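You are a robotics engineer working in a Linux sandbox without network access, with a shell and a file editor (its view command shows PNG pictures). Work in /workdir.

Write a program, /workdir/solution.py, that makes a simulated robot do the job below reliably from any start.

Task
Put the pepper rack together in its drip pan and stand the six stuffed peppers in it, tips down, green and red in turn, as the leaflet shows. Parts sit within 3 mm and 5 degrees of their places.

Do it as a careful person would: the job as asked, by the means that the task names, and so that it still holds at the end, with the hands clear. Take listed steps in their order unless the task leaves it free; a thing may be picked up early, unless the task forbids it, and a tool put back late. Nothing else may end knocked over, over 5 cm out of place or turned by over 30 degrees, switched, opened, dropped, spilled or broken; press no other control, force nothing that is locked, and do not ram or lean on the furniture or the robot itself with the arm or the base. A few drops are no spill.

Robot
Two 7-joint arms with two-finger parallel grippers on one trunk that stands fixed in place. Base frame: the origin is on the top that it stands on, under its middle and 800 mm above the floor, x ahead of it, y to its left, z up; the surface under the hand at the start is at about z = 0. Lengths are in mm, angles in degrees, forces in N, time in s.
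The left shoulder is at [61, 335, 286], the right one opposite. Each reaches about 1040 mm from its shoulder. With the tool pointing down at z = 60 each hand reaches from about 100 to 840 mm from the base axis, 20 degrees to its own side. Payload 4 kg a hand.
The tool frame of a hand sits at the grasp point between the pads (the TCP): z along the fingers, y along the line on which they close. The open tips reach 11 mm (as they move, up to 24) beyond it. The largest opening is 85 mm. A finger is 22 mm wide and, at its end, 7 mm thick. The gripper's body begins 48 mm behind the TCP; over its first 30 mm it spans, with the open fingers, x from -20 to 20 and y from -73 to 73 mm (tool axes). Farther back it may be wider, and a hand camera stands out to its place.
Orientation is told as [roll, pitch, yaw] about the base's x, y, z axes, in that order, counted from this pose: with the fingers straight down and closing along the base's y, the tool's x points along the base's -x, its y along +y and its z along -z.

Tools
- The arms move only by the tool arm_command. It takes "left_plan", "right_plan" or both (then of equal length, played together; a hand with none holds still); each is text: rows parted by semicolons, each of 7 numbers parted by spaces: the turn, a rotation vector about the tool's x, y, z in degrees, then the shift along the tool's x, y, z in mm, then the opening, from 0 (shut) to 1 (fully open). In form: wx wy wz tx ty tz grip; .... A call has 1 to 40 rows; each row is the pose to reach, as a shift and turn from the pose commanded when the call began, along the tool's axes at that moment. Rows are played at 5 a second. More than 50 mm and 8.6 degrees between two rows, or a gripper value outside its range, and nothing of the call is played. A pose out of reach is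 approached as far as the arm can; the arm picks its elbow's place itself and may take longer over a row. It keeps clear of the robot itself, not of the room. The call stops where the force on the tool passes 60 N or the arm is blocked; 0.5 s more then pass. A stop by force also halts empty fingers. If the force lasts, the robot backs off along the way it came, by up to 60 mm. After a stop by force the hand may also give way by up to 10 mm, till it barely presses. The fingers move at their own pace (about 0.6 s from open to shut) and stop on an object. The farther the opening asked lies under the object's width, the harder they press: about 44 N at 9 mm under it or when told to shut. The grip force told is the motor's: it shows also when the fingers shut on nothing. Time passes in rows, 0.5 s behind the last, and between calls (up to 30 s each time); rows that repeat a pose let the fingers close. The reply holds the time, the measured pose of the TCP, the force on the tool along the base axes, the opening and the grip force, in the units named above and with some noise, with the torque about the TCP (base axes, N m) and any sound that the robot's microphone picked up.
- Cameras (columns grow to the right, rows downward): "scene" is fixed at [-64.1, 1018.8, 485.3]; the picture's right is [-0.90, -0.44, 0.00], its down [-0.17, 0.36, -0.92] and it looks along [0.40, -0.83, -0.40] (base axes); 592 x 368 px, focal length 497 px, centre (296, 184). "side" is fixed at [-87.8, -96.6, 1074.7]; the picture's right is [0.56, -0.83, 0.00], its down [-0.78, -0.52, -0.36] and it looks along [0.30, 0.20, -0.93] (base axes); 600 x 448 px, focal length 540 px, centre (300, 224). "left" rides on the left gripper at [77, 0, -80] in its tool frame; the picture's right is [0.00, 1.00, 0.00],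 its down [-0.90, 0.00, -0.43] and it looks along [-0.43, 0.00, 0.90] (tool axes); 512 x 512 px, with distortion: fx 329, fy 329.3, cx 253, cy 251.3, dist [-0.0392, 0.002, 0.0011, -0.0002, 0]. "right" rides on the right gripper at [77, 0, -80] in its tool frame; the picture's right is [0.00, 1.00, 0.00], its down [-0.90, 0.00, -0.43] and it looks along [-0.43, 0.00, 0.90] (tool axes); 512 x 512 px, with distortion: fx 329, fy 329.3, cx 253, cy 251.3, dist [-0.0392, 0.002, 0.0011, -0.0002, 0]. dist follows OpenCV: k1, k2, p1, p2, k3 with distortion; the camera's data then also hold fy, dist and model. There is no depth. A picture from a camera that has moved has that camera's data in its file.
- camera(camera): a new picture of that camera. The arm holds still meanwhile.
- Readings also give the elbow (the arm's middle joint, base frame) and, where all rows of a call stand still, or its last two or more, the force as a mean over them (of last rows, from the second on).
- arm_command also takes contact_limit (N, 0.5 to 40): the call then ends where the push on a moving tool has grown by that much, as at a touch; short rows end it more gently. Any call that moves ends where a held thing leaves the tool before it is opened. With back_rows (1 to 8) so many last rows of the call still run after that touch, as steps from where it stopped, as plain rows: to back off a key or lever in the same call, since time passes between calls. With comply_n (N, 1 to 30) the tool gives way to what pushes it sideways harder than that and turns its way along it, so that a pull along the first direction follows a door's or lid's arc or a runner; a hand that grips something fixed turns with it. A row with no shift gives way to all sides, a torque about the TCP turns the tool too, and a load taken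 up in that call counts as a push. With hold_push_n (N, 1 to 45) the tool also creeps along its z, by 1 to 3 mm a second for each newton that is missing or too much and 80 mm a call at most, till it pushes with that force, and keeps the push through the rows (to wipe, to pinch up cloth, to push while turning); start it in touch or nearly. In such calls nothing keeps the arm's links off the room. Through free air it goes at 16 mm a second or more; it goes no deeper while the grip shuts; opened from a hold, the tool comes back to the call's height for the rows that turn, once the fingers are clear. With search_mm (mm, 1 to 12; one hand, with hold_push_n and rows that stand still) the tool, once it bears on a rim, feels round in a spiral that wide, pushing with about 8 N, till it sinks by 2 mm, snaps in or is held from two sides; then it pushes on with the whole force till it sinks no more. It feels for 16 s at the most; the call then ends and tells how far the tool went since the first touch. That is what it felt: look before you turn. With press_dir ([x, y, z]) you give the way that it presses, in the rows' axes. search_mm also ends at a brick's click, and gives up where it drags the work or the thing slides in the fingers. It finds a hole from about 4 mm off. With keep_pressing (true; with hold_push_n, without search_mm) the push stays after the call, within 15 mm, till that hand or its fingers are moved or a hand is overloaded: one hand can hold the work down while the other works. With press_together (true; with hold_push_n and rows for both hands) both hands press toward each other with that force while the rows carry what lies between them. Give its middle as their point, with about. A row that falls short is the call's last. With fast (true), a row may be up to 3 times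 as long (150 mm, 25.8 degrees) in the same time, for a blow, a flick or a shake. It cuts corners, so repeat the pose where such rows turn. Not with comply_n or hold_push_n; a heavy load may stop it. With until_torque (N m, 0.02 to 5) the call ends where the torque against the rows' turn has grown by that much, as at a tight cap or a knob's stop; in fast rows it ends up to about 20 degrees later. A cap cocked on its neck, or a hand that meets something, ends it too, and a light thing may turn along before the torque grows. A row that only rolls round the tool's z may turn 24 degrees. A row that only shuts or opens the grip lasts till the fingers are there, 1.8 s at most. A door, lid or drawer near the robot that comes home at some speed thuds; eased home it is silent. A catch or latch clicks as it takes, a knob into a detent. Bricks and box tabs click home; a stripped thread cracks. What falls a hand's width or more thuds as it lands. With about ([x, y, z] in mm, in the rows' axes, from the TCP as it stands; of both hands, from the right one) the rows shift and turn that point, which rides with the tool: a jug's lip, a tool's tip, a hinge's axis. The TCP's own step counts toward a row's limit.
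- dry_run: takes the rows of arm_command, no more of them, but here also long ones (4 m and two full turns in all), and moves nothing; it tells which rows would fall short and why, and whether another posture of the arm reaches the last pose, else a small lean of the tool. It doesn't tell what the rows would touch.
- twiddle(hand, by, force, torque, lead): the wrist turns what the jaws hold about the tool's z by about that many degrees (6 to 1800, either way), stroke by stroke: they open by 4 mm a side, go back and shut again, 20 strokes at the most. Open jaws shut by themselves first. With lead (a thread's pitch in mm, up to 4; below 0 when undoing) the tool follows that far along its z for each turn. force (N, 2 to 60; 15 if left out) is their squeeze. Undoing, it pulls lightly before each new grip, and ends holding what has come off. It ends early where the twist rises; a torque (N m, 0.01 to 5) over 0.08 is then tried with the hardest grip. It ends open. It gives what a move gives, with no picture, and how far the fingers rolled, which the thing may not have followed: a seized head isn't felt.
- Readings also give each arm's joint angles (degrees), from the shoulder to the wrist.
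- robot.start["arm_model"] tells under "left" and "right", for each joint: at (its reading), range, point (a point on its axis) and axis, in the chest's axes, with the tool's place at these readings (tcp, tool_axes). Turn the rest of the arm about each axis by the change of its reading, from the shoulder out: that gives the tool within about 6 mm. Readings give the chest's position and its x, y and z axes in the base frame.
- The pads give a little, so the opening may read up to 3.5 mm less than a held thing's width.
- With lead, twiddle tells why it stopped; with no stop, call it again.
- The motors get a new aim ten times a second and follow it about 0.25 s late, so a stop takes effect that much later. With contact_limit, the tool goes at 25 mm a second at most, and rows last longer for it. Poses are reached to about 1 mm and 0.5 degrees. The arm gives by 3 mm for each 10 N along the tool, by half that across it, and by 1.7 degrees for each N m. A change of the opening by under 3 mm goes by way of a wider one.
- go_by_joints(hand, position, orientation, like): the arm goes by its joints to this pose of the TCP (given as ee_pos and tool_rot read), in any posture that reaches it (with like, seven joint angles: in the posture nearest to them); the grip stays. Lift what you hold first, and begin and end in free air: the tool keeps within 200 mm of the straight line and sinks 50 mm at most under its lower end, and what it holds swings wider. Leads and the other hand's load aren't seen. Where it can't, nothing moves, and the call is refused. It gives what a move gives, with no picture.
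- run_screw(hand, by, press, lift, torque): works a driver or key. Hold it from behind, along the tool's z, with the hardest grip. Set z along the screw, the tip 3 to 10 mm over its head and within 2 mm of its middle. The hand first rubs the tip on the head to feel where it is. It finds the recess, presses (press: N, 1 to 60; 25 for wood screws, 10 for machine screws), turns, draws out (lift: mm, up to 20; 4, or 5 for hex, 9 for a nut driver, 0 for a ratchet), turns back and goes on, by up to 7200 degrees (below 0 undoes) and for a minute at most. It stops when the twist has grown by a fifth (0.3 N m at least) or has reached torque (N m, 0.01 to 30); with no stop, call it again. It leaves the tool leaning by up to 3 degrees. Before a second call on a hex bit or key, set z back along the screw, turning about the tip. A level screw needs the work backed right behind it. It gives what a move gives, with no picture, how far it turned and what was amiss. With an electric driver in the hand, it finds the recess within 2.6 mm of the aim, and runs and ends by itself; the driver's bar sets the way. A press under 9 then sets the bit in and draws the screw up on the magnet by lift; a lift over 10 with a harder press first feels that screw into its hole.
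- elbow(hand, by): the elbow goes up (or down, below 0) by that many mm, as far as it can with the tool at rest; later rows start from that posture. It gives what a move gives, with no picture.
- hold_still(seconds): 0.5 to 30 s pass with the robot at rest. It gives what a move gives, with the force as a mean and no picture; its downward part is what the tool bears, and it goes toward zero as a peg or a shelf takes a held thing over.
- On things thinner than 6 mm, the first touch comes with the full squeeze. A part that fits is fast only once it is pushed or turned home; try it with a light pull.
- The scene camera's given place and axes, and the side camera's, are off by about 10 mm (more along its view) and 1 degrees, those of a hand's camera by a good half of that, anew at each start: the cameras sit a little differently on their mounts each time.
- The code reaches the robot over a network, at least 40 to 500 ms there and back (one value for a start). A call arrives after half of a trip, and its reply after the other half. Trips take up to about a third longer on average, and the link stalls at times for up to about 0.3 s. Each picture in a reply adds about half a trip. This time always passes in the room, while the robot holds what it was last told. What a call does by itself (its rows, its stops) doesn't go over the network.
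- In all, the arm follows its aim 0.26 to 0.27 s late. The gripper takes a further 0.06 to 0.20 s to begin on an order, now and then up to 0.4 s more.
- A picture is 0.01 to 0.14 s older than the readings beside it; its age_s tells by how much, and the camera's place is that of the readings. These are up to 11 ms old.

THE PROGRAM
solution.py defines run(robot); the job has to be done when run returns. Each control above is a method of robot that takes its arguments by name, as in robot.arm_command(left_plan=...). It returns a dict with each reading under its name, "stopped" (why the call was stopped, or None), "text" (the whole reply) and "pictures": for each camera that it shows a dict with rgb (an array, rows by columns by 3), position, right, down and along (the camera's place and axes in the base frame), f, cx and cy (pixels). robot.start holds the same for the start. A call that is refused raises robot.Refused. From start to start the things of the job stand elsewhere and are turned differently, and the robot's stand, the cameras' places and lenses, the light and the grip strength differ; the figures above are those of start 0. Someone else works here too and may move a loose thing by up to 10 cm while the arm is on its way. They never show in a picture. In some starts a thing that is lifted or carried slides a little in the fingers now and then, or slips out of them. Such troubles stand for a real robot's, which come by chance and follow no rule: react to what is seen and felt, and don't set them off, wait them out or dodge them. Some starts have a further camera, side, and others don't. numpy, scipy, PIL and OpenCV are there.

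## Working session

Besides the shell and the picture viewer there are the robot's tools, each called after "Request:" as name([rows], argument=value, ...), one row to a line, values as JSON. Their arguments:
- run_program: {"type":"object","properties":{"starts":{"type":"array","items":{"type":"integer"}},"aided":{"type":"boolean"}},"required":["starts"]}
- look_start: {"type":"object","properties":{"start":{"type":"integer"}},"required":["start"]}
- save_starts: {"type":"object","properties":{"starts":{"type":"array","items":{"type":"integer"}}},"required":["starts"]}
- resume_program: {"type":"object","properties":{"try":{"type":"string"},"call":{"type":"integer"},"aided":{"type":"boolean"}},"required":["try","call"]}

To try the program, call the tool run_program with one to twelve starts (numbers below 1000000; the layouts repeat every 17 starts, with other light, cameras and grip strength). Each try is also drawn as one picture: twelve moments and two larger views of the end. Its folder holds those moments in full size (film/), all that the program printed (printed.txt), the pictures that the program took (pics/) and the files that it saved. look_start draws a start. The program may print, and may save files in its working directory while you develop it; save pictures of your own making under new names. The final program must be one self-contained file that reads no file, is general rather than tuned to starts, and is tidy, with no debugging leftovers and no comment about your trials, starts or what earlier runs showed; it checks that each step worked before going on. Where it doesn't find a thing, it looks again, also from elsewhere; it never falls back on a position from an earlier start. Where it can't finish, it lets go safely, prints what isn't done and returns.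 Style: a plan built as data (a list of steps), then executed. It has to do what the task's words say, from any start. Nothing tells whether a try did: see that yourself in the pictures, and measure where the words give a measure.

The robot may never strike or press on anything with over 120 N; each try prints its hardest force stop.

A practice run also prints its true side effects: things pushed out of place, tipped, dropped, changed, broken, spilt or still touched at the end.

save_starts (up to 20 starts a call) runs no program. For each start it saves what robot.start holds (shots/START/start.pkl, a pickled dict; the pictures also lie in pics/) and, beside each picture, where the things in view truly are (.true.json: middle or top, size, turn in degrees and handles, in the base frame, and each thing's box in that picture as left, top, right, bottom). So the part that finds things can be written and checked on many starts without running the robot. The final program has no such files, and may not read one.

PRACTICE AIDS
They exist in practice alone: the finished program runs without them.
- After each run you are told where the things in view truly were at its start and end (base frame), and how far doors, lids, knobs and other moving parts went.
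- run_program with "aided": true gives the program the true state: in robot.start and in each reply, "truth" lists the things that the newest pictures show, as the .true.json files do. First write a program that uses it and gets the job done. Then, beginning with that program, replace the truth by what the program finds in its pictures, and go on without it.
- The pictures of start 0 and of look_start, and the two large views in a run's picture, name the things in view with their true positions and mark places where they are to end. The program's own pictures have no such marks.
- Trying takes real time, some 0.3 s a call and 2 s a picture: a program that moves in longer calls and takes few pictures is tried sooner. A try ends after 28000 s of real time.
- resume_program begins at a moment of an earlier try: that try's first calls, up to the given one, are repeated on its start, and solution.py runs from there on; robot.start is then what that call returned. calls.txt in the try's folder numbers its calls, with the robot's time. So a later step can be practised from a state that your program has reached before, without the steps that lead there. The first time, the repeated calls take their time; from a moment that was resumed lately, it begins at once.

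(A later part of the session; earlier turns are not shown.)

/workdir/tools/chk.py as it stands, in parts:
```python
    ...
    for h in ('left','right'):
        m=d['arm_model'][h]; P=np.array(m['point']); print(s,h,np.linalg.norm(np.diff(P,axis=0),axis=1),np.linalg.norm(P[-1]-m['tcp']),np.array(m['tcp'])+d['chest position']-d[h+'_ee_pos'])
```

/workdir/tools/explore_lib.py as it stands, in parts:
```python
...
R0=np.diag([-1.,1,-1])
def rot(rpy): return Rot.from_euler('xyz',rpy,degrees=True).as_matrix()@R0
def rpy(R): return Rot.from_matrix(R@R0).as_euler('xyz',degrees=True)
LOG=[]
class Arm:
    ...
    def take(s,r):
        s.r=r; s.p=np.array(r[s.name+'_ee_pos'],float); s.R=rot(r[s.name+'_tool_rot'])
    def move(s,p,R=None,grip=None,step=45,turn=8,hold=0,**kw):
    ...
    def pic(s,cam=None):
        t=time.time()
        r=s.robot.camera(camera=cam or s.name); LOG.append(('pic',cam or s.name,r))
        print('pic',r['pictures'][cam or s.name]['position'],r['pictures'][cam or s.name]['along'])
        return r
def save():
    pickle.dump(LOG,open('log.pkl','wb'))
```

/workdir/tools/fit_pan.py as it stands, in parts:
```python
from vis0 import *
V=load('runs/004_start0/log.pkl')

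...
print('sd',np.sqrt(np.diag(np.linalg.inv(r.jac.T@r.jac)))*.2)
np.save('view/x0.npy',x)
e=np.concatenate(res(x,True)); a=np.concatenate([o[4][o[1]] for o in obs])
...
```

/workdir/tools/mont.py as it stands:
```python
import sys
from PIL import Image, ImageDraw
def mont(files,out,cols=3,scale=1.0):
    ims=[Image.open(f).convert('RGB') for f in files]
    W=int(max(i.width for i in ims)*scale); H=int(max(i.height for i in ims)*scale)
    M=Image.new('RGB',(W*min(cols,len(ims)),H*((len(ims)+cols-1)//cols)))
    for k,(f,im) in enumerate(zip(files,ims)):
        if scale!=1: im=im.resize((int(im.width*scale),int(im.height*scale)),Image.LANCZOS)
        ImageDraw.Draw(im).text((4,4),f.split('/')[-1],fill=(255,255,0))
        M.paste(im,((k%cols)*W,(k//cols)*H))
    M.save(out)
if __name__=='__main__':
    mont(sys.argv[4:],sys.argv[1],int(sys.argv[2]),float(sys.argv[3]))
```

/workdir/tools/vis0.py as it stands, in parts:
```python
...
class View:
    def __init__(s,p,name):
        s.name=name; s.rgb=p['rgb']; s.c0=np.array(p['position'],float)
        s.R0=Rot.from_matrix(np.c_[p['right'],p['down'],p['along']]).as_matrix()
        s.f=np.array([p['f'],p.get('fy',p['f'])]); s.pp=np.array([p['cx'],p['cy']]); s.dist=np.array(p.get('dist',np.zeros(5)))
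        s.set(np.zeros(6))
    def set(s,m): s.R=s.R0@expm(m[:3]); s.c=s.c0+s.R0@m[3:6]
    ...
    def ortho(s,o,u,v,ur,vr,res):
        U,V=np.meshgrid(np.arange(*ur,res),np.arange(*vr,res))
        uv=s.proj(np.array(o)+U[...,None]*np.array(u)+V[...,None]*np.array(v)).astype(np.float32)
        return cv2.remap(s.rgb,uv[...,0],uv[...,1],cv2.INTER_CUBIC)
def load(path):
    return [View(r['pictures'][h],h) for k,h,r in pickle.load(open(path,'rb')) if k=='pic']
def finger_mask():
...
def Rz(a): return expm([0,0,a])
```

View /workdir/view/a.png

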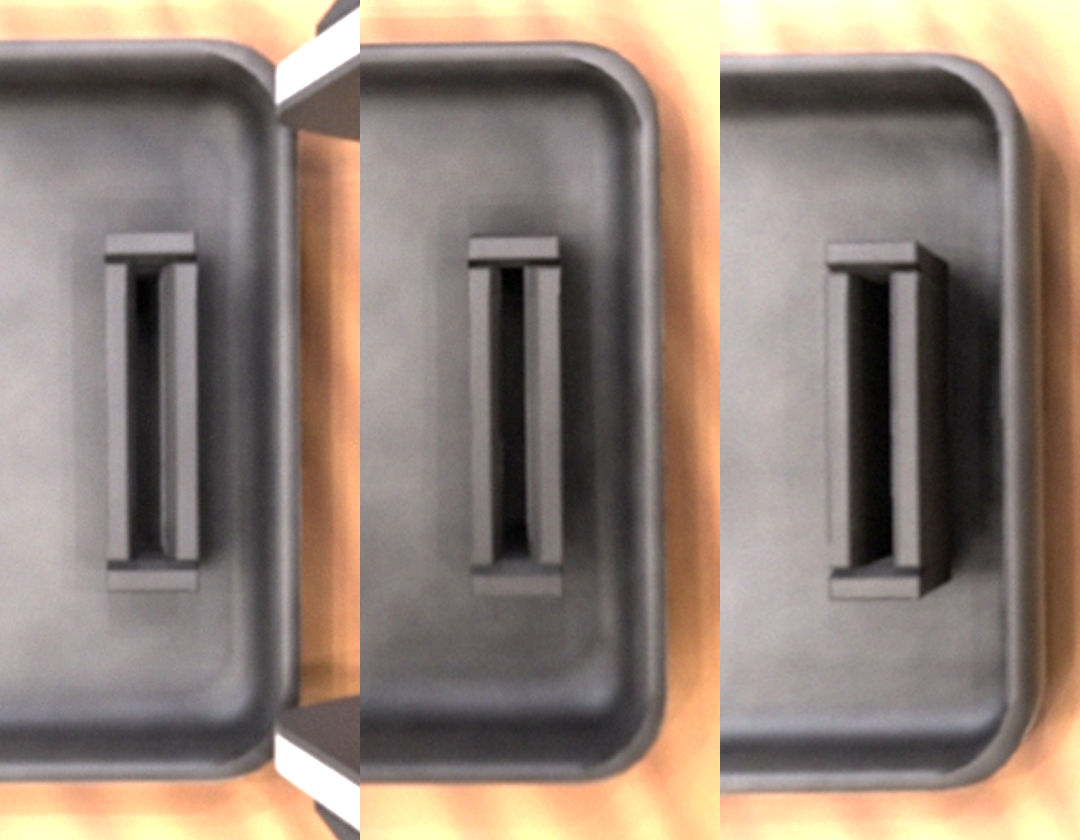

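```bash
cd /workdir && cat > tools/t.py <<'EOF'
from vis0 import *
from explore_lib import rot
L=pickle.load(open('runs/004_start0/log.pkl','rb'))
M=np.c_[[0,1,0],[-.903,0,-.43],[-.43,0,.903]]; M=Rot.from_matrix(M).as_matrix()
for a,b in zip(L,L[1:]):
    if b[0]=='pic' and a[0]=='move':
        h=b[1]; d=a[2]; p=b[2]['pictures'][h]; R=rot(d[h+'_tool_rot']); C=Rot.from_matrix(np.c_[p['right'],p['down'],p['along']]).as_matrix()
        print(h,(p['position']-(C@M.T)@[77,0,-80]-d[h+'_ee_pos']),Rot.from_matrix(C@M.T@R.T).as_rotvec(degrees=True),d['chest position'])
V=load('runs/004_start0/log.pkl'); x=np.load('view/x0.npy')
for v in V: v.set(x[:6] if v.name=='left' else x[6:12])
def grid(im,ur,vr,res,step=10):
    im=im.copy()
    for u in np.arange(np.ceil(ur[0]/step)*step,ur[1],step):
        k=int(round((u-ur[0])/res)); cv2.line(im,(k,0),(k,8),(255,0,0)); cv2.putText(im,'%d'%u,(k-8,20),0,.35,(255,0,0))
    for u in np.arange(np.ceil(vr[0]/step)*step,vr[1],step):
        k=int(round((u-vr[0])/res)); cv2.line(im,(0,k),(8,k),(255,0,0)); cv2.putText(im,'%d'%u,(10,k+4),0,.35,(255,0,0))
    return im
R=Rz(-78)
ims=[grid(V[i].ortho([311,481,28],R[:,0],R[:,1],(-145,145),(-35,35),.2),(-145,145),(-35,35),.2) for i in (12,13)]
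leg=[grid(V[i].ortho(np.array(o)+R[:,0]*2,R[:,1],[0,0,-1],(-36,36.5),(-90,0),.2),(-36,36),(-90,0),.2) for i,o in ((14,[213,409,0]),(14,[193,507,0]),(15,[213,409,0]),(15,[193,507,0]))]
leg=np.hstack(leg)[:,:1450]
cv2.imwrite('view/a.png',np.vstack(ims+[leg])[...,::-1])
EOF
python3 tools/t.py
```

```text
left [-0.81 -0.15 -0.38] [-0.09  0.04 -0.03] [0.1, -0.2, 285.8]
left [-0.61 -0.46 -0.11] [-0.06  0.06 -0.05] [0.1, -0.2, 285.8]
left [-0.78 -0.17 -0.12] [-0.12  0.08 -0.1 ] [0.1, -0.2, 285.8]
left [-0.61 -0.56 -0.08] [-0.11  0.08 -0.04] [0.1, -0.2, 285.8]
left [-0.95 -0.38  0.36] [-0.12  0.06 -0.05] [0.1, -0.2, 285.8]
left [-0.71 -0.51  0.19] [-0.09  0.12 -0.06] [0.1, -0.2, 285.8]
left [-0.61 -0.29  0.01] [-0.06  0.13 -0.08] [0.1, -0.2, 285.8]
left [-0.62 -0.52 -0.07] [-0.09  0.03 -0.01] [0.1, -0.2, 285.8]
left [-0.71 -0.36 -0.06] [-0.11  0.02 -0.03] [0.1, -0.2, 285.8]
left [-0.56 -0.58  0.15] [-0.05  0.03 -0.04] [0.1, -0.2, 285.8]
left [-0.67 -0.38 -0.27] [-0.07  0.02 -0.08] [0.1, -0.2, 285.8]
left [-0.49 -0.3  -0.09] [-0.12  0.1  -0.08] [0.1, -0.2, 285.8]
left [-0.75 -0.42 -0.45] [-0.13  0.05 -0.08] [0.1, -0.2, 285.8]
right [ 0.31  0.06 -0.  ] [-0.14 -0.02 -0.05] [0.1, -0.2, 285.8]
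right [ 0.16  0.48 -0.24] [-0.08  0.05 -0.11] [0.1, -0.2, 285.8]
right [0.44 0.49 0.05] [-0.13  0.01 -0.13] [0.1, -0.2, 285.8]
right [ 0.33  0.44 -0.5 ] [-0.11  0.11 -0.07] [0.1, -0.2, 285.8]
right [ 0.09 -0.25 -0.58] [-0.09  0.04 -0.02] [0.1, -0.2, 285.8]
right [ 0.45  0.43 -0.22] [-0.05  0.05 -0.07] [0.1, -0.2, 285.8]
right [ 0.02  0.05 -0.24] [-0.13  0.05 -0.06] [0.1, -0.2, 285.8]
```

View /workdir/view/a.png

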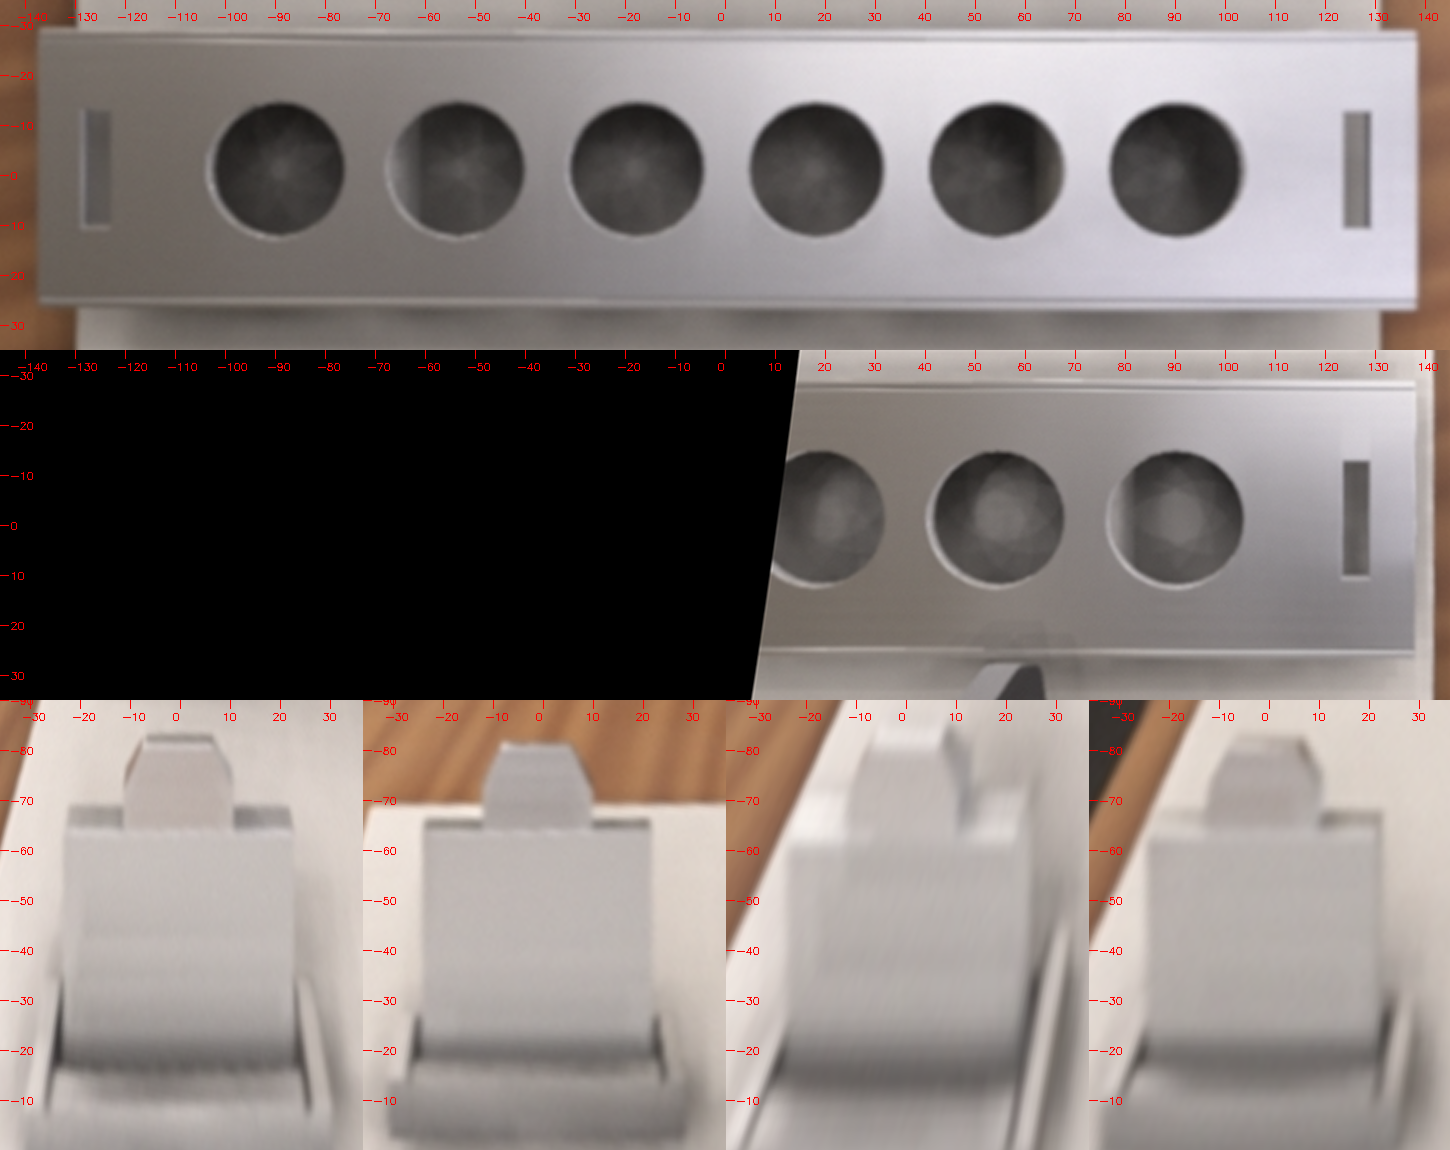

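```bash
cd /workdir && cat > tools/kin0.py <<'EOF'
import numpy as np, pickle
from scipy.spatial.transform import Rotation as Rot
from explore_lib import rot
np.set_printoptions(precision=1,suppress=True,linewidth=200)
def rodr(a,t):
    K=np.array([[0,-a[2],a[1]],[a[2],0,-a[0]],[-a[1],a[0],0]]); return np.eye(3)+np.sin(t)*K+(1-np.cos(t))*K@K
class Kin:
    def __init__(s,start,h):
        m=start['arm_model'][h]; c=np.array(start['chest position'])
        s.q0=np.array(m['at']); s.P=np.array(m['point'])+c; s.A=np.array(m['axis']); s.A/=np.linalg.norm(s.A,axis=1)[:,None]
        s.t=np.array(m['tcp'])+c; s.R=np.array(m['tool_axes']).T; s.lim=np.array(m['range'])
    def fk(s,q):
        R=np.eye(3); t=np.zeros(3); P=[];A=[]
        for i in range(7):
            P.append(R@s.P[i]+t); A.append(R@s.A[i]); r=rodr(s.A[i],np.radians(q[i]-s.q0[i])); t=t+R@(s.P[i]-r@s.P[i]); R=R@r
        return R@s.t+t,R@s.R,np.array(P),np.array(A)
    def jac(s,q):
        p,R,P,A=s.fk(q); return p,R,np.vstack([np.cross(A,p-P).T/1000,A.T])
if __name__=='__main__':
    st=pickle.load(open('shots/0/start.pkl','rb')); L=pickle.load(open('runs/004_start0/log.pkl','rb'))
    K={h:Kin(st,h) for h in('left','right')}; q={h:np.array(st[h+'_joint angles']) for h in K}
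    for k,h,r in L:
        if k!='move': continue
        q1=np.array(r[h+'_joint angles']); p1,R1,P,A=K[h].fk(q1)
        e=p1-r[h+'_ee_pos']
        x=q[h].copy(); p0,R0,_,_=K[h].fk(x); w=Rot.from_matrix(R1@R0.T).as_rotvec()
        for f in list(np.linspace(0,1,60))+[1]*3:
            p,R,J=K[h].jac(x); d=np.r_[(p0+(p1-p0)*f-p)/1000,Rot.from_matrix(Rot.from_rotvec(w*f).as_matrix()@R0@R.T).as_rotvec()]
            x+=np.degrees(J.T@np.linalg.solve(J@J.T+1e-6*np.eye(6),d))
        print(h,'fkerr',e,'real',q1,'diff',x-q1,'elbow',r[h+'_elbow'],K[h].fk(x)[2][3])
        q[h]=q1
EOF
python3 tools/kin0.py
```

```text
right fkerr [-0.  -0.5  0.1] real [-53.6   5.4 -57.6  99.3   4.7  77.8 175.1] diff [16.7 -2.  19.   0.3 -2.5 -0.1  2.7] elbow [73.1, -364.4, 704.6] [  72.7 -348.1  706.1]
left fkerr [ 0.1  0.1 -0.3] real [  6.3  33.9 -35.3  94.9   2.8  76.6 138.8] diff [ 0.3 -0.1  0.6  0.  -0.3 -0.   0.3] elbow [288.2, 315.1, 636.8] [290.1 309.6 637.8]
left fkerr [0.1 0.1 0.3] real [ 30.8  15.2 -22.3 122.9   7.9  43.2  98.7] diff [-5.1  0.8 -6.3 -0.2  2.7  0.3 -3. ] elbow [155.8, 278.4, 693.6] [164.9 286.2 691.1]
left fkerr [-0.3 -0.5 -0.2] real [ 43.1  17.4  -4.2 113.5   1.3  48.9  22.2] diff [ 1.1 -0.1  1.4  0.  -0.6 -0.   0.6] elbow [154.6, 248.1, 688.2] [153.5 246.4 687.6]
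left fkerr [ 0.1 -0.3  0.4] real [ 31.3 -14.4   7.5 126.3 -20.7  51.7  56.8] diff [-0.8  0.  -0.6 -0.  -0.2  0.1  0.3] elbow [-27.0, 390.3, 694.3] [-26.4 387.2 693.6]
left fkerr [-0.4 -0.4  0. ] real [ 30.   15.7  -9.4 116.6   3.6  47.8 -61.4] diff [ 1.1 -0.1  1.4  0.  -0.5 -0.   0.6] elbow [162.6, 279.0, 691.6] [159.1 276.4 691.4]
left fkerr [ 0.6 -1.   0.5] real [ 24.7  32.5  -6.5 118.8   8.3  28.7 -60.3] diff [ 0.9 -0.1  1.3  0.  -1.4 -0.1  1.4] elbow [267.0, 240.8, 641.2] [265.3 237.3 641.4]
left fkerr [ 0.4  0.3 -0.1] real [ -5.8  36.9 -32.4 126.9  40.8  17.5   8.2] diff [-0.5  0.2 -0.7 -0.   1.3  0.3 -1.2] elbow [309.5, 361.4, 623.3] [309.1 363.7 623.5]
left fkerr [ 0.1 -0.2  0.1] real [-21.4  72.2 -68.6  91.5  44.9  72.6 102.7] diff [ 0.  -0.1  0.2  0.  -0.2 -0.1  0.1] elbow [426.3, 482.3, 419.4] [427.9 483.6 421.1]
left fkerr [ 0.3 -0.4  0.3] real [ -49.3   38.1 -108.8  103.    36.    91.   116.5] diff [-0.1 -0.1  0.1 -0.  -0.1 -0.1  0.2] elbow [216.3, 532.1, 621.5] [215.  531.6 621.4]
left fkerr [-0.2  0.1  0.1] real [-73.2  55.9 -96.8 104.7  41.3 102.7 135.9] diff [ 0.9  3.7 -3.8  0.   1.6  3.3 -4.1] elbow [147.2, 664.3, 528.5] [157.2 676.7 503.9]
left fkerr [ 0.3 -0.4  0.5] real [-64.5  68.2 -82.5 100.7  51.9  97.3 135.8] diff [-0.   0.5 -0.6 -0.   0.3  0.5 -0.4] elbow [216.7, 686.8, 448.3] [217.8 686.5 444.6]
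left fkerr [ 0.5 -0.5  0.3] real [-52.9  68.1 -81.5 114.9  58.   79.4 113.8] diff [ 0.  -0.1  0.1  0.  -0.1 -0.1  0.1] elbow [285.2, 643.1, 450.1] [285.5 645.5 449.4]
left fkerr [ 0.1 -0.1 -0. ] real [ -64.8   44.9 -111.4  117.8   41.8   84.2  108.7] diff [ 0.1  0.1 -0.1  0.   0.1  0.1 -0.1] elbow [169.8, 600.9, 589.5] [172.6 601.1 587.6]
left fkerr [-0.1 -0.   0.1] real [-78.4  21.  -87.9 144.9  42.2  46.5  42.6] diff [-0.1 -1.   0.9 -0.  -0.9 -0.9  1.5] elbow [77.0, 474.0, 682.0] [ 76.5 467.1 683.5]
left fkerr [ 0.5 -0.4  0. ] real [ -94.4   29.5 -100.7  125.9   32.3   63.8   54.8] diff [ 0.1  0.2 -0.1  0.   0.2  0.2 -0.3] elbow [32.6, 530.7, 655.8] [ 32.1 531.6 654.3]
left fkerr [ 0.  -0.   0.2] real [ -84.9   34.8 -116.9   96.6   31.1   99.    88.8] diff [ 0.  0. -0.  0.  0.  0. -0.] elbow [64.6, 564.1, 635.5] [ 66.5 565.7 634.6]
right fkerr [ 0.3 -0.3 -0.4] real [ 26.1  53.8 -49.3  64.5  14.8  86.5 112.8] diff [ 0. -0.  0.  0. -0. -0.  0.] elbow [365.6, -190.9, 536.6] [ 365.7 -188.8  538.3]
right fkerr [ 0.5 -0.2 -0.2] real [  18.9   71.2 -100.6   92.5   70.7   99.7  175.1] diff [  0.5 -21.2  28.3   0.  -21.3 -24.4  14.8] elbow [437.8, -212.7, 429.0] [ 363.6 -233.6  560.9]
right fkerr [ 0.  -0.6 -0.4] real [  24.3   84.2 -117.4   92.4   82.3  117.3  175.3] diff [ -5.  -12.3  16.3  -0.2 -11.  -17.1   5. ] elbow [448.2, -170.6, 335.0] [ 440.  -210.6  422.4]
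right fkerr [ 0.1 -0.6 -0.4] real [  23.7   83.9 -117.5   93.6   81.8  117.3  175.4] diff [ 0.1  0.1 -0.2  0.   0.1  0.2 -0. ] elbow [446.2, -174.8, 334.6] [ 448.4 -175.   335. ]
right fkerr [ 0.1  0.1 -0.1] real [ -21.4   68.1 -110.3  123.2   56.1  103.   152.5] diff [  8.2  13.6 -12.9   0.2  -0.1  17.  -13.6] elbow [416.8, -484.8, 447.0] [ 461.2 -440.1  351.7]
right fkerr [ 0.2 -0.6 -0.1] real [  0.3  77.5 -84.2 102.2  71.3 101.  158.8] diff [-0.1  2.9 -3.4 -0.   1.8  3.7 -1.3] elbow [470.7, -340.0, 384.6] [ 474.  -340.1  362.1]
right fkerr [ 0.1 -0.7 -0.3] real [-21.7  77.1 -79.5  92.4  52.4  84.8 103.9] diff [-0.   0.1 -0.1 -0.   0.1  0.1 -0.1] elbow [436.2, -489.9, 389.4] [ 436.1 -491.2  385.4]
```

```bash
cd /workdir && cat >> tools/explore_lib.py <<'EOF'
def rodr(a,t):
    K=np.array([[0,-a[2],a[1]],[a[2],0,-a[0]],[-a[1],a[0],0]]); return np.eye(3)+np.sin(t)*K+(1-np.cos(t))*K@K
class Kin:
    def __init__(s,start,h):
        m=start['arm_model'][h]; c=np.array(start['chest position'])
        s.q0=np.array(m['at']); s.P=np.array(m['point'])+c; s.A=np.array(m['axis']); s.A/=np.linalg.norm(s.A,axis=1)[:,None]
        s.t=np.array(m['tcp'])+c; s.R=np.array(m['tool_axes']).T; s.lim=np.array(m['range'])
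    def fk(s,q):
        R=np.eye(3); t=np.zeros(3); P=[];A=[]
        for i in range(7):
            P.append(R@s.P[i]+t); A.append(R@s.A[i]); r=rodr(s.A[i],np.radians(q[i]-s.q0[i])); t=t+R@(s.P[i]-r@s.P[i]); R=R@r
        return R@s.t+t,R@s.R,np.array(P),np.array(A)
    def ik(s,p1,R1,j3=-20):
        x=np.array([0,20,j3,100,0,60,0.])
        for i in range(80):
            p,R,P,A=s.fk(x); J=np.vstack([np.cross(A,p-P).T/1000,A.T]); J[:,2]*=.2
            d=np.r_[(p1-p)/1000,Rot.from_matrix(R1@R.T).as_rotvec()]
            dq=np.degrees(J.T@np.linalg.solve(J@J.T+1e-4*np.eye(6),d)); dq[2]*=.2; x+=dq*min(1,15/abs(dq).max())
        x[6]=(x[6]+180)%360-180
        return x
def show(A,r,tag=''):
    n=A.name; A.take(r)
    print(tag,n,r[n+'_ee_pos'],r[n+'_tool_rot'],r['stopped'],'F',r[n+'_ft_force'],r[n+'_wrist_torque'],'w',r[n+'_width'],r[n+'_finger_force'],'t',r['time_s'],[ (k,v) for k,v in r.items() if not k.startswith(('left_','right_','chest','left j','right j')) and k not in('text','pictures','stopped','time_s','truth')])
def goj(A,K,p,R,j3=-20):
    q=K.ik(np.array(p,float),R,j3)
    try: r=A.robot.go_by_joints(hand=A.name,position=[float(v) for v in p],orientation=[float(v) for v in rpy(R)],like=[float(v) for v in q])
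    except A.robot.Refused as e: print('refused',e,q.round(1)); return
    show(A,r,'goj'); print('    want',np.round(p,1),rpy(R).round(1),q.round(1),r[A.name+'_joint angles'])
def mv(A,p,R=None,grip=None,step=45,turn=8,hold=0,tag='',**kw):
    R=A.R if R is None else R
    if grip is not None: A.grip=grip
    d=A.R.T@(np.array(p,float)-A.p); w=Rot.from_matrix(A.R.T@R).as_rotvec(degrees=True)
    n=int(max(1,np.ceil(np.linalg.norm(d)/step),np.ceil(np.linalg.norm(w)/turn)))
    rows=[list(w*k/n)+list(d*k/n)+[A.grip] for k in list(range(1,n+1))+[n]*hold]
    r=A.robot.arm_command(**{A.name+'_plan':';'.join(' '.join('%.3f'%v for v in row) for row in rows)},**kw)
    LOG.append(('move',A.name,r)); show(A,r,tag); print('      err',(A.p-p).round(1),Rot.from_matrix(A.R@R.T).as_rotvec(degrees=True).round(2)); return r
def Rz(a): return Rot.from_euler('z',a,degrees=True).as_matrix()
EOF
sed -i 's/^from explore_lib import rot/from explore_lib import rot/' tools/kin0.py
cat tools/explore_lib.py > solution.py; cat >> solution.py <<'EOF'
def run(robot):
    L=Arm(robot,'left'); Rr=Arm(robot,'right'); KL=Kin(robot.start,'left'); KR=Kin(robot.start,'right')
    goj(Rr,KR,[300,-330,330],rot([0,0,-90]))
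    mv(L,[350,200,300])
    panc=np.array([293.9,104.1,0]); pyaw=22.7; u=Rz(pyaw)[:,0]
    for leg,sg in (([213.3,409.0,0],1),([192.5,506.8,0],-1)):
        R=rot([0,20,12]); g=np.array(leg)+[0,0,52]-R[:,2]*14
        goj(L,KL,g+[0,0,110],R)
        mv(L,g+[0,0,50],R,grip=.35,hold=2); L.pic()
        mv(L,g+[0,0,50],R,hold=1); mv(L,g,R,step=20,hold=1); mv(L,g,R,hold=1); L.pic()
        mv(L,g,R,grip=0,tag='close'); mv(L,L.p,hold=2); L.pic()
        rel=(L.R.T@(np.array(leg)+[0,0,8]-L.p)); relR=L.R.T@Rz(12)
        mv(L,L.p+[0,0,8],step=4,hold=2,tag='lift'); mv(L,L.p+[0,0,110],step=30,hold=2); L.pic()
        Rp=Rz(pyaw+90)@relR.T; s=panc+sg*126*u
        goj(L,KL,s+[0,0,130]-Rp@rel,Rp)
        mv(L,s+[0,0,30]-Rp@rel,Rp,hold=2); mv(L,s+[0,0,24]-Rp@rel,Rp,hold=2); L.pic()
        mv(L,s+[0,0,15]-Rp@rel,Rp,step=3,contact_limit=6,hold=2,tag='in1')
        mv(L,s+[0,0,8]-Rp@rel,Rp,step=3,contact_limit=6,hold=2,tag='in2')
        mv(L,s+[0,0,-3]-Rp@rel,Rp,step=3,contact_limit=8,tag='in3'); print('foot',L.p+L.R@rel-s)
        mv(L,L.p,hold=3); print('foot',L.p+L.R@rel-s)
        mv(L,L.p,grip=.35,tag='open'); L.pic()
        mv(L,L.p+[0,0,110],hold=2); L.pic()
    save()
EOF
```

```text
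(no output)
```

Request:
run_program(starts=[0])

```text
start 0: the program ran to its end; ended at 113 s after 52 calls; force stops 0; side effects: none; picture: runs/005_start0/film.png
truly, at the start (base frame, mm): drip pan middle [294.0, 104.0, 10.0], turned -157.0 degrees; rack leg middle [193.0, 507.0, 44.0], turned -78.0 degrees; rack leg middle [213.0, 409.0, 44.0], turned -78.0 degrees; holed rack plate middle [311.0, 481.0, 22.0], turned -78.0 degrees; green stuffed pepper middle [270.0, -148.0, 24.0], turned -101.0 degrees; red stuffed pepper middle [256.0, -222.0, 24.0], turned -101.0 degrees; green stuffed pepper middle [369.0, -244.0, 24.0], turned -101.0 degrees; red stuffed pepper middle [242.0, -296.0, 24.0], turned -101.0 degrees; green stuffed pepper middle [355.0, -317.0, 24.0], turned -101.0 degrees; red stuffed pepper middle [383.0, -170.0, 24.0], turned -101.0 degrees; pepper board middle [316.0, -237.0, 6.0], turned -101.0 degrees; leaflet middle [519.0, 463.0, 133.0], turned -90.0 degrees
truly, at the end (base frame, mm): drip pan middle [294.0, 104.0, 10.0], turned -157.0 degrees; rack leg middle [159.0, 96.0, 42.0], turned 25.0 degrees; rack leg middle [410.0, 153.0, 40.0], turned 23.0 degrees; holed rack plate middle [311.0, 481.0, 22.0], turned -78.0 degrees; green stuffed pepper middle [270.0, -148.0, 24.0], turned -101.0 degrees; red stuffed pepper middle [256.0, -222.0, 24.0], turned -101.0 degrees; green stuffed pepper middle [369.0, -244.0, 24.0], turned -101.0 degrees; red stuffed pepper middle [242.0, -296.0, 24.0], turned -101.0 degrees; green stuffed pepper middle [355.0, -317.0, 24.0], turned -101.0 degrees; red stuffed pepper middle [383.0, -170.0, 24.0], turned -101.0 degrees; pepper board middle [316.0, -237.0,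 6.0], turned -101.0 degrees
j left [175.6, 59.6, 187.4] [0.2, 19.5, 112.9] None F [0.5, 0.0, 0.3] [-0.01, 0.0, 0.02] w 3.8 39.7 t 98.5 []
    want [175.3  59.1 187.4] [  0.2  19.6 112.8] [ 42.   -3.4 -22.5 139.3  -5.7  24.4   7.3] [40.1, -3.3, -24.4, 139.1, -5.6, 24.5, 7.1]
 left [176.1, 58.8, 137.3] [0.2, 19.4, 113.0] None F [-0.4, 0.5, -0.2] [0.03, 0.01, -0.02] w 3.8 40.1 t 100.2 [('left hand out of reach, approached as far as the arm can', 'row 2 (row 2: joint 4 at its end (1 is at the shoulder); short by 17.0 mm and 0.0 degrees)')]
      err [ 0.8 -0.3 49.9] [0.18 0.08 0.2 ]
 left [176.3, 58.7, 135.6] [0.2, 19.5, 113.0] None F [0.4, -0.2, -0.3] [0.01, 0.02, -0.01] w 3.8 39.5 t 101.6 [('left hand out of reach, approached as far as the arm can', 'row 1 (row 1: joint 4 at its end (1 is at the shoulder); short by 26.0 mm and 0.0 degrees)')]
      err [ 1.  -0.4 54.2] [0.09 0.04 0.2 ]
pic [193.8  16.3 236.4] [-0.0441  0.0937 -0.9946]
in1 left [175.5, 57.1, 124.8] [0.1, 19.2, 112.7] None F [0.4, -0.9, -0.5] [-0.02, 0.0, -0.03] w 3.8 40.2 t 104.3 [('left hand out of reach, approached as far as the arm can', 'row 5 (row 5: joint 4 at its end (1 is at the shoulder); short by 5.0 mm and 0.0 degrees)')]
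      err [ 0.2 -2.  52.4] [ 0.41  0.07 -0.07]
in2 left [176.3, 55.9, 119.9] [0.1, 19.2, 112.6] None F [0.2, 0.0, -0.3] [0.0, 0.03, -0.01] w 3.8 39.8 t 105.6 [('left hand out of reach, approached as far as the arm can', 'row 3 (row 3: joint 4 at its end (1 is at the shoulder); short by 4.0 mm and 0.0 degrees)')]
      err [ 1.  -3.2 54.5] [ 0.41  0.07 -0.17]
in3 left [177.3, 54.9, 114.9] [0.2, 18.7, 112.6] None F [0.2, -0.7, 0.0] [0.01, -0.01, 0.0] w 3.8 39.6 t 107.0 [('left hand out of reach, approached as far as the arm can', 'row 3 (row 3: joint 4 at its end (1 is at the shoulder); short by 4.0 mm and 0.0 degrees)')]
      err [ 2.  -4.2 60.5] [ 0.83  0.35 -0.2 ]
foot [ 1.59526723 -3.38443146 57.44037982]
 left [177.4, 54.8, 115.0] [0.2, 18.7, 112.6] None F [-1.0, 0.7, -0.6] [0.0, -0.03, 0.0] w 3.8 40.3 t 108.6 []
      err [ 0.1 -0.1  0.1] [0. 0. 0.]
foot [ 1.69526723 -3.48443146 57.54037982]
open left [177.4, 54.8, 115.0] [0.2, 18.7, 112.6] None F [0.0, 0.1, 0.4] [0.03, -0.01, -0.01] w 30.3 0.1 t 110.0 []
      err [0. 0. 0.] [0. 0. 0.]
pic [195.2  10.9 215.7] [-0.0486  0.1058 -0.9932]
 left [176.5, 54.2, 225.8] [0.2, 18.7, 112.7] None F [-0.3, 0.4, -0.6] [0.01, -0.01, 0.01] w 30.3 0.0 t 112.2 []
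      err [-0.9 -0.6  0.8] [0.  0.  0.1]
pic [194.4  10.7 326.1] [-0.0486  0.1059 -0.9932]
```

```bash
cd /workdir && head -40 runs/005_start0/printed.txt | cut -c1-230; cd runs/005_start0/pics; F=$(ls *_left.png | sed -n 2,8p); python3 /workdir/tools/mont.py /workdir/view/a.png 4 0.9 $F ../film/11*
```

```text
goj right [299.6, -329.9, 329.9] [0.0, -0.1, -90.1] None F [0.3, 1.0, 0.1] [-0.02, -0.01, -0.02] w 85.0 0.0 t 3.4 []
    want [ 300 -330  330] [  0.   0. -90.] [-24.6  -9.5 -19.7 110.1  -3.3  78.9  95.8] [-24.6, -9.5, -19.7, 110.1, -3.2, 78.9, 95.6]
 left [349.7, 200.6, 299.3] [-0.2, -0.3, 0.0] None F [0.8, 0.9, 0.0] [-0.05, 0.0, -0.01] w 85.3 0.2 t 4.8 []
      err [-0.3  0.6 -0.7] [-0.2 -0.3 -0. ]
goj left [217.9, 410.4, 175.3] [-0.3, 20.1, 11.6] None F [-0.2, 0.4, -0.7] [-0.02, 0.01, 0.04] w 85.3 0.0 t 22.2 []
    want [218.  410.  175.2] [ 0. 20. 12.] [ -40.1   11.   -21.3  127.9    7.    62.  -177.9] [-28.4, 10.1, -7.6, 128.2, 4.8, 61.8, -173.9]
 left [217.6, 410.2, 115.4] [0.2, 20.0, 12.3] None F [-0.7, -0.1, -0.1] [0.01, 0.0, -0.02] w 29.6 0.1 t 23.8 []
      err [-0.4  0.2  0.2] [0.18 0.04 0.23]
pic [173.2 400.3 216.9] [ 0.0926  0.0219 -0.9954]
 left [218.0, 409.4, 115.7] [0.2, 19.9, 12.3] None F [0.8, 0.4, 0.1] [-0.03, 0.05, 0.0] w 29.6 0.2 t 25.3 []
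      err [ 0.  -0.6  0.5] [ 0.2  -0.06  0.23]
 left [218.2, 410.0, 64.5] [0.1, 20.1, 11.8] None F [0.3, -0.9, -0.5] [-0.01, 0.0, 0.01] w 29.6 0.0 t 26.9 []
      err [ 0.2  0.  -0.7] [ 0.07  0.12 -0.23]
 left [218.4, 410.2, 64.6] [-0.2, 19.9, 12.0] None F [-0.2, 0.9, 0.2] [0.02, 0.04, 0.02] w 29.6 0.0 t 28.1 []
      err [ 0.4  0.2 -0.6] [-0.16 -0.14  0.07]
pic [173.5 401.1 165.8] [ 0.0945  0.0158 -0.9954]
close left [218.4, 410.3, 65.6] [-0.1, 19.9, 12.0] None F [-0.8, -0.1, 0.0] [0.01, -0.01, 0.02] w 4.1 40.0 t 29.9 []
      err [0.4 0.3 0.4] [-0.07 -0.12  0.03]
 left [218.3, 410.3, 65.6] [-0.1, 19.9, 12.0] None F [-0.3, 1.1, 0.2] [0.0, 0.0, -0.04] w 4.1 40.0 t 31.3 []
      err [-0.1  0.   0. ] [0. 0. 0.]
pic [173.6 401.2 166.7] [ 0.0947  0.016  -0.9954]
lift left [217.3, 410.2, 72.9] [-0.2, 19.9, 12.0] None F [0.9, 0.3, -0.1] [0.01, 0.0, 0.02] w 4.1 39.2 t 33.2 []
      err [-1.  -0.1 -0.7] [-0.09 -0.02  0.03]
 left [217.8, 409.8, 182.8] [-0.2, 19.9, 12.0] None F [-0.3, 0.1, 0.0] [0.01, -0.01, -0.03] w 4.1 39.9 t 35.2 []
      err [ 0.5 -0.4 -0.1] [0. 0. 0.]
pic [172.9 400.5 284.3] [ 0.0941  0.0159 -0.9954]
goj left [407.8, 157.2, 187.5] [0.0, 19.8, 112.7] None F [-0.1, 0.4, -0.1] [0.0, 0.0, -0.02] w 4.1 40.0 t 48.2 []
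    want [407.9 157.4 187.6] [-1.000e-01  1.990e+01  1.127e+02] [ -4.3  13.7 -21.3 121.1 -18.5  34.8  65.6] [-5.0, 13.9, -22.2, 121.0, -17.9, 34.9, 65.0]
 left [407.3, 157.9, 86.2] [0.0, 19.8, 112.7] None F [0.8, 0.1, -0.7] [0.01, 0.0, 0.0] w 4.1 39.6 t 50.0 []
      err [-0.6  0.5 -1.4] [ 0.06  0.13 -0.03]
 left [409.0, 157.3, 82.3] [0.0, 19.8, 112.7] None F [-0.2, 0.7, -1.1] [0.02, 0.03, -0.01] w 4.1 40.6 t 51.4 []
      err [ 1.1 -0.1  0.7] [ 0.06  0.13 -0.03]
pic [425.7 115.5 183.7] [-0.0388  0.0889 -0.9953]
in1 left [408.4, 157.0, 73.1] [-0.6, 20.3, 112.5] None F [1.5, 0.6, -0.8] [-0.02, -0.01, 0.0] w 4.1 40.1 t 53.7 []
      err [ 0.5 -0.4  0.5] [-0.19 -0.59 -0.03]
in2 left [407.8, 157.2, 66.1] [-0.3, 19.9, 112.6] None F [3.4, 0.7, 0.2] [0.03, -0.11, -0.02] w 4.1 40.0 t 55.5 []
      err [-0.1 -0.2  0.5] [ 0.07 -0.17 -0.03]
in3 left [407.8, 157.8, 61.6] [-0.1, 19.9, 112.6] stopped in row 4 (left hand): the force on the tool changed by as much as was asked; the commanded pose now lies on the row's line, as far along as the tool got F [1.1, -0.3, 0.6] 
      err [-0.1  0.4  7. ] [-0.   0.  -0.1]
foot [-0.14222656  0.40029868  4.        ]
```

View /workdir/view/a.png

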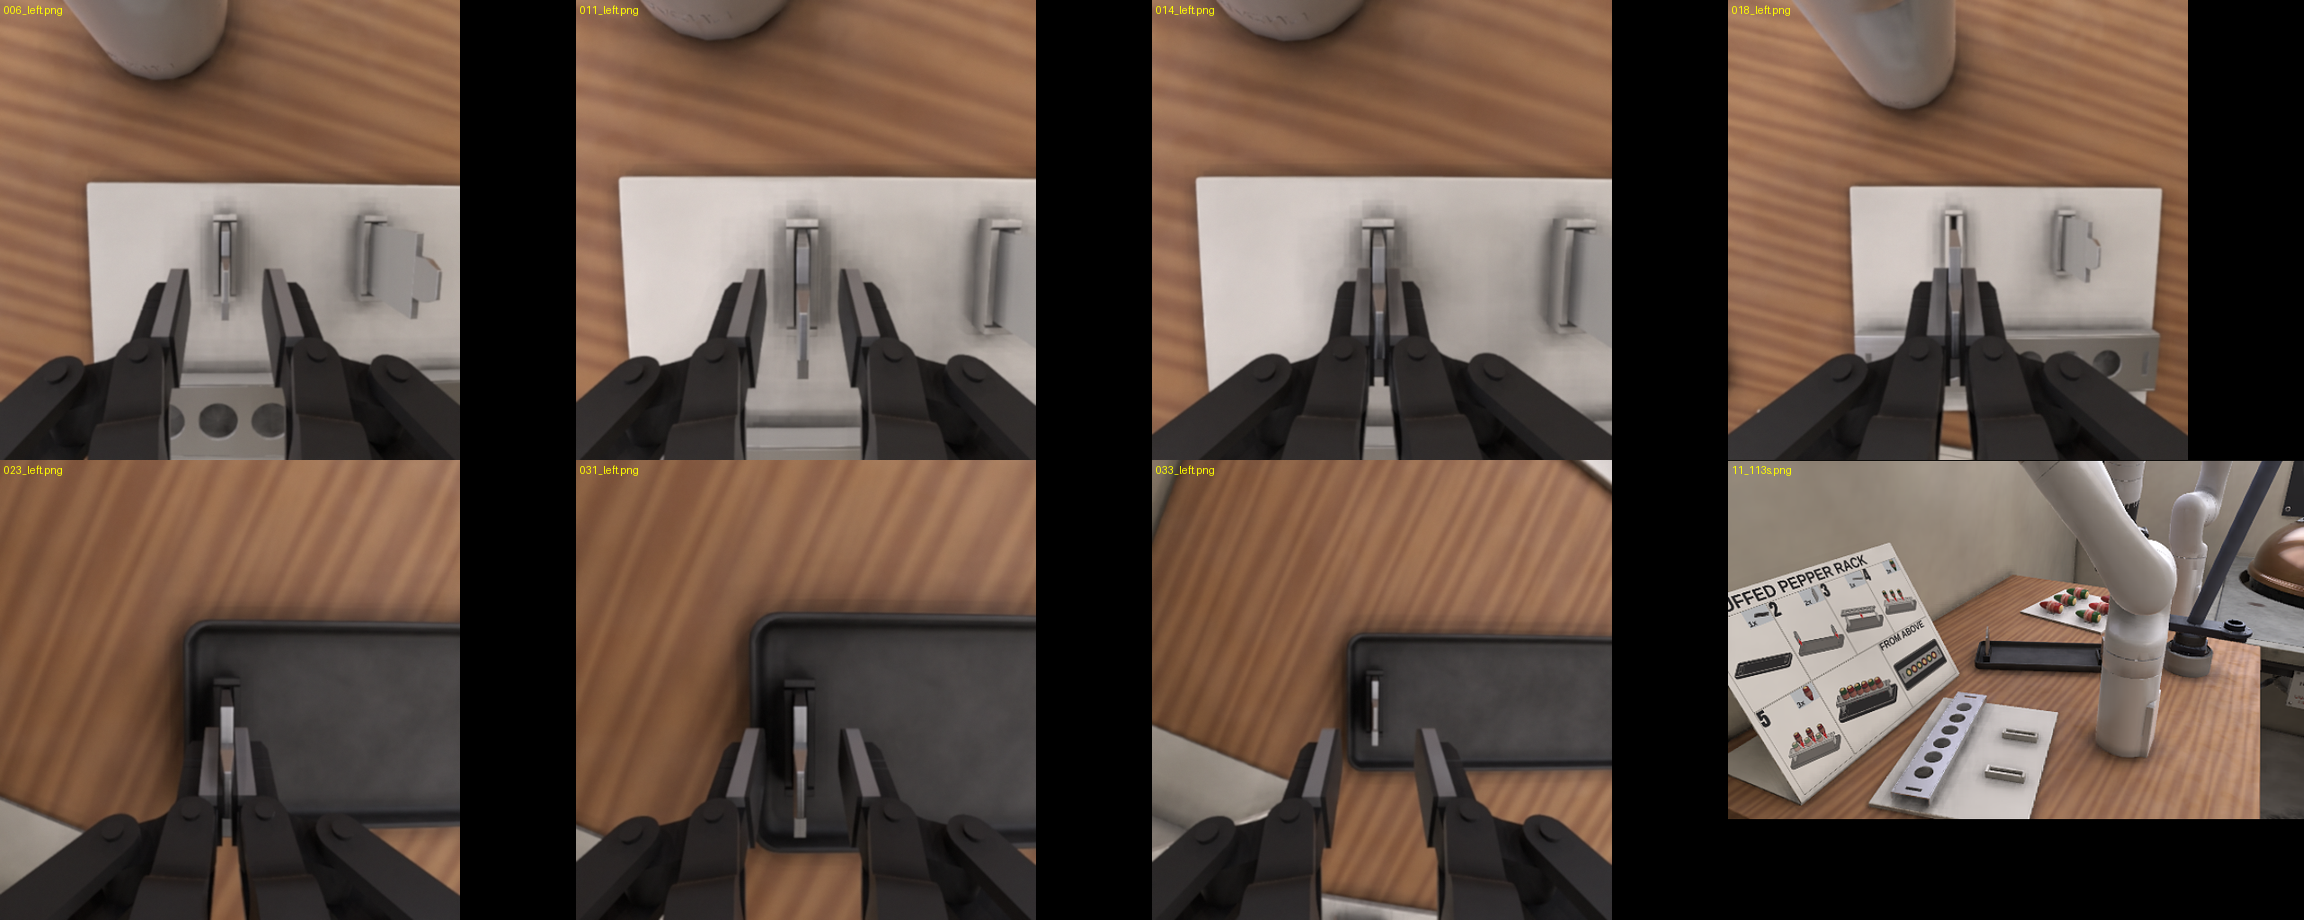

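```bash
cd /workdir && cat > tools/t.py <<'EOF'
from vis0 import *
V=load('runs/004_start0/log.pkl'); x=np.load('view/x0.npy'); W=load('runs/005_start0/log.pkl')
M=Rot.from_matrix(np.c_[[0,1,0],[-.903,0,-.43],[-.43,0,.903]]).as_matrix()
def toolview(v,m):
    v.R0=M; v.c0=np.array([77,0,-80.]); v.set(m); return v
def grid(im,ur,vr,res,step=10):
    im=im.copy()
    for u in np.arange(np.ceil(ur[0]/step)*step,ur[1],step):
        k=int(round((u-ur[0])/res)); im[:,k:k+1]=im[:,k:k+1]*.6+np.array([100,0,0]); cv2.putText(im,'%d'%u,(k-8,20),0,.35,(255,255,0))
    for u in np.arange(np.ceil(vr[0]/step)*step,vr[1],step):
        k=int(round((u-vr[0])/res)); im[k:k+1]=im[k:k+1]*.6+np.array([100,0,0]); cv2.putText(im,'%d'%u,(10,k+4),0,.35,(255,255,0))
    return im
br=lambda im:np.clip(255*(im/255)**.6,0,255).astype(np.uint8)
a=toolview(V[3],x[:6]); b=toolview(W[0],x[:6]); c=toolview(W[4],x[:6])
row1=[grid(br(v.ortho([11,0,0],[0,1,0],[0,0,-1],ur,(-30,40),.2)),ur,(-30,40),.2) for v,ur in((a,(-60,-30)),(a,(30,60)),(b,(-30,30)),(c,(-15,15)))]
row1+=[grid(br(a.ortho([0,y,0],[1,0,0],[0,0,-1],(-20,20),(-30,40),.2)),(-20,20),(-30,40),.2) for y in(-42.6,42.6)]
row1=np.hstack(row1)
v=V[22]; v.set(np.array([.62,.16,-1.05,-.7,3.3,-1.0])); R=Rz(-11)
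p=grid(v.ortho([383,-170,24],R[:,0],R[:,1],(-50,50),(-25,25),1/8),(-50,50),(-25,25),1/8,5)
p=np.pad(p,((0,0),(0,row1.shape[1]-p.shape[1]),(0,0)))
cv2.imwrite('view/a.png',np.vstack([row1,p])[...,::-1])
EOF
python3 tools/t.py
```

```text
(no output)
```

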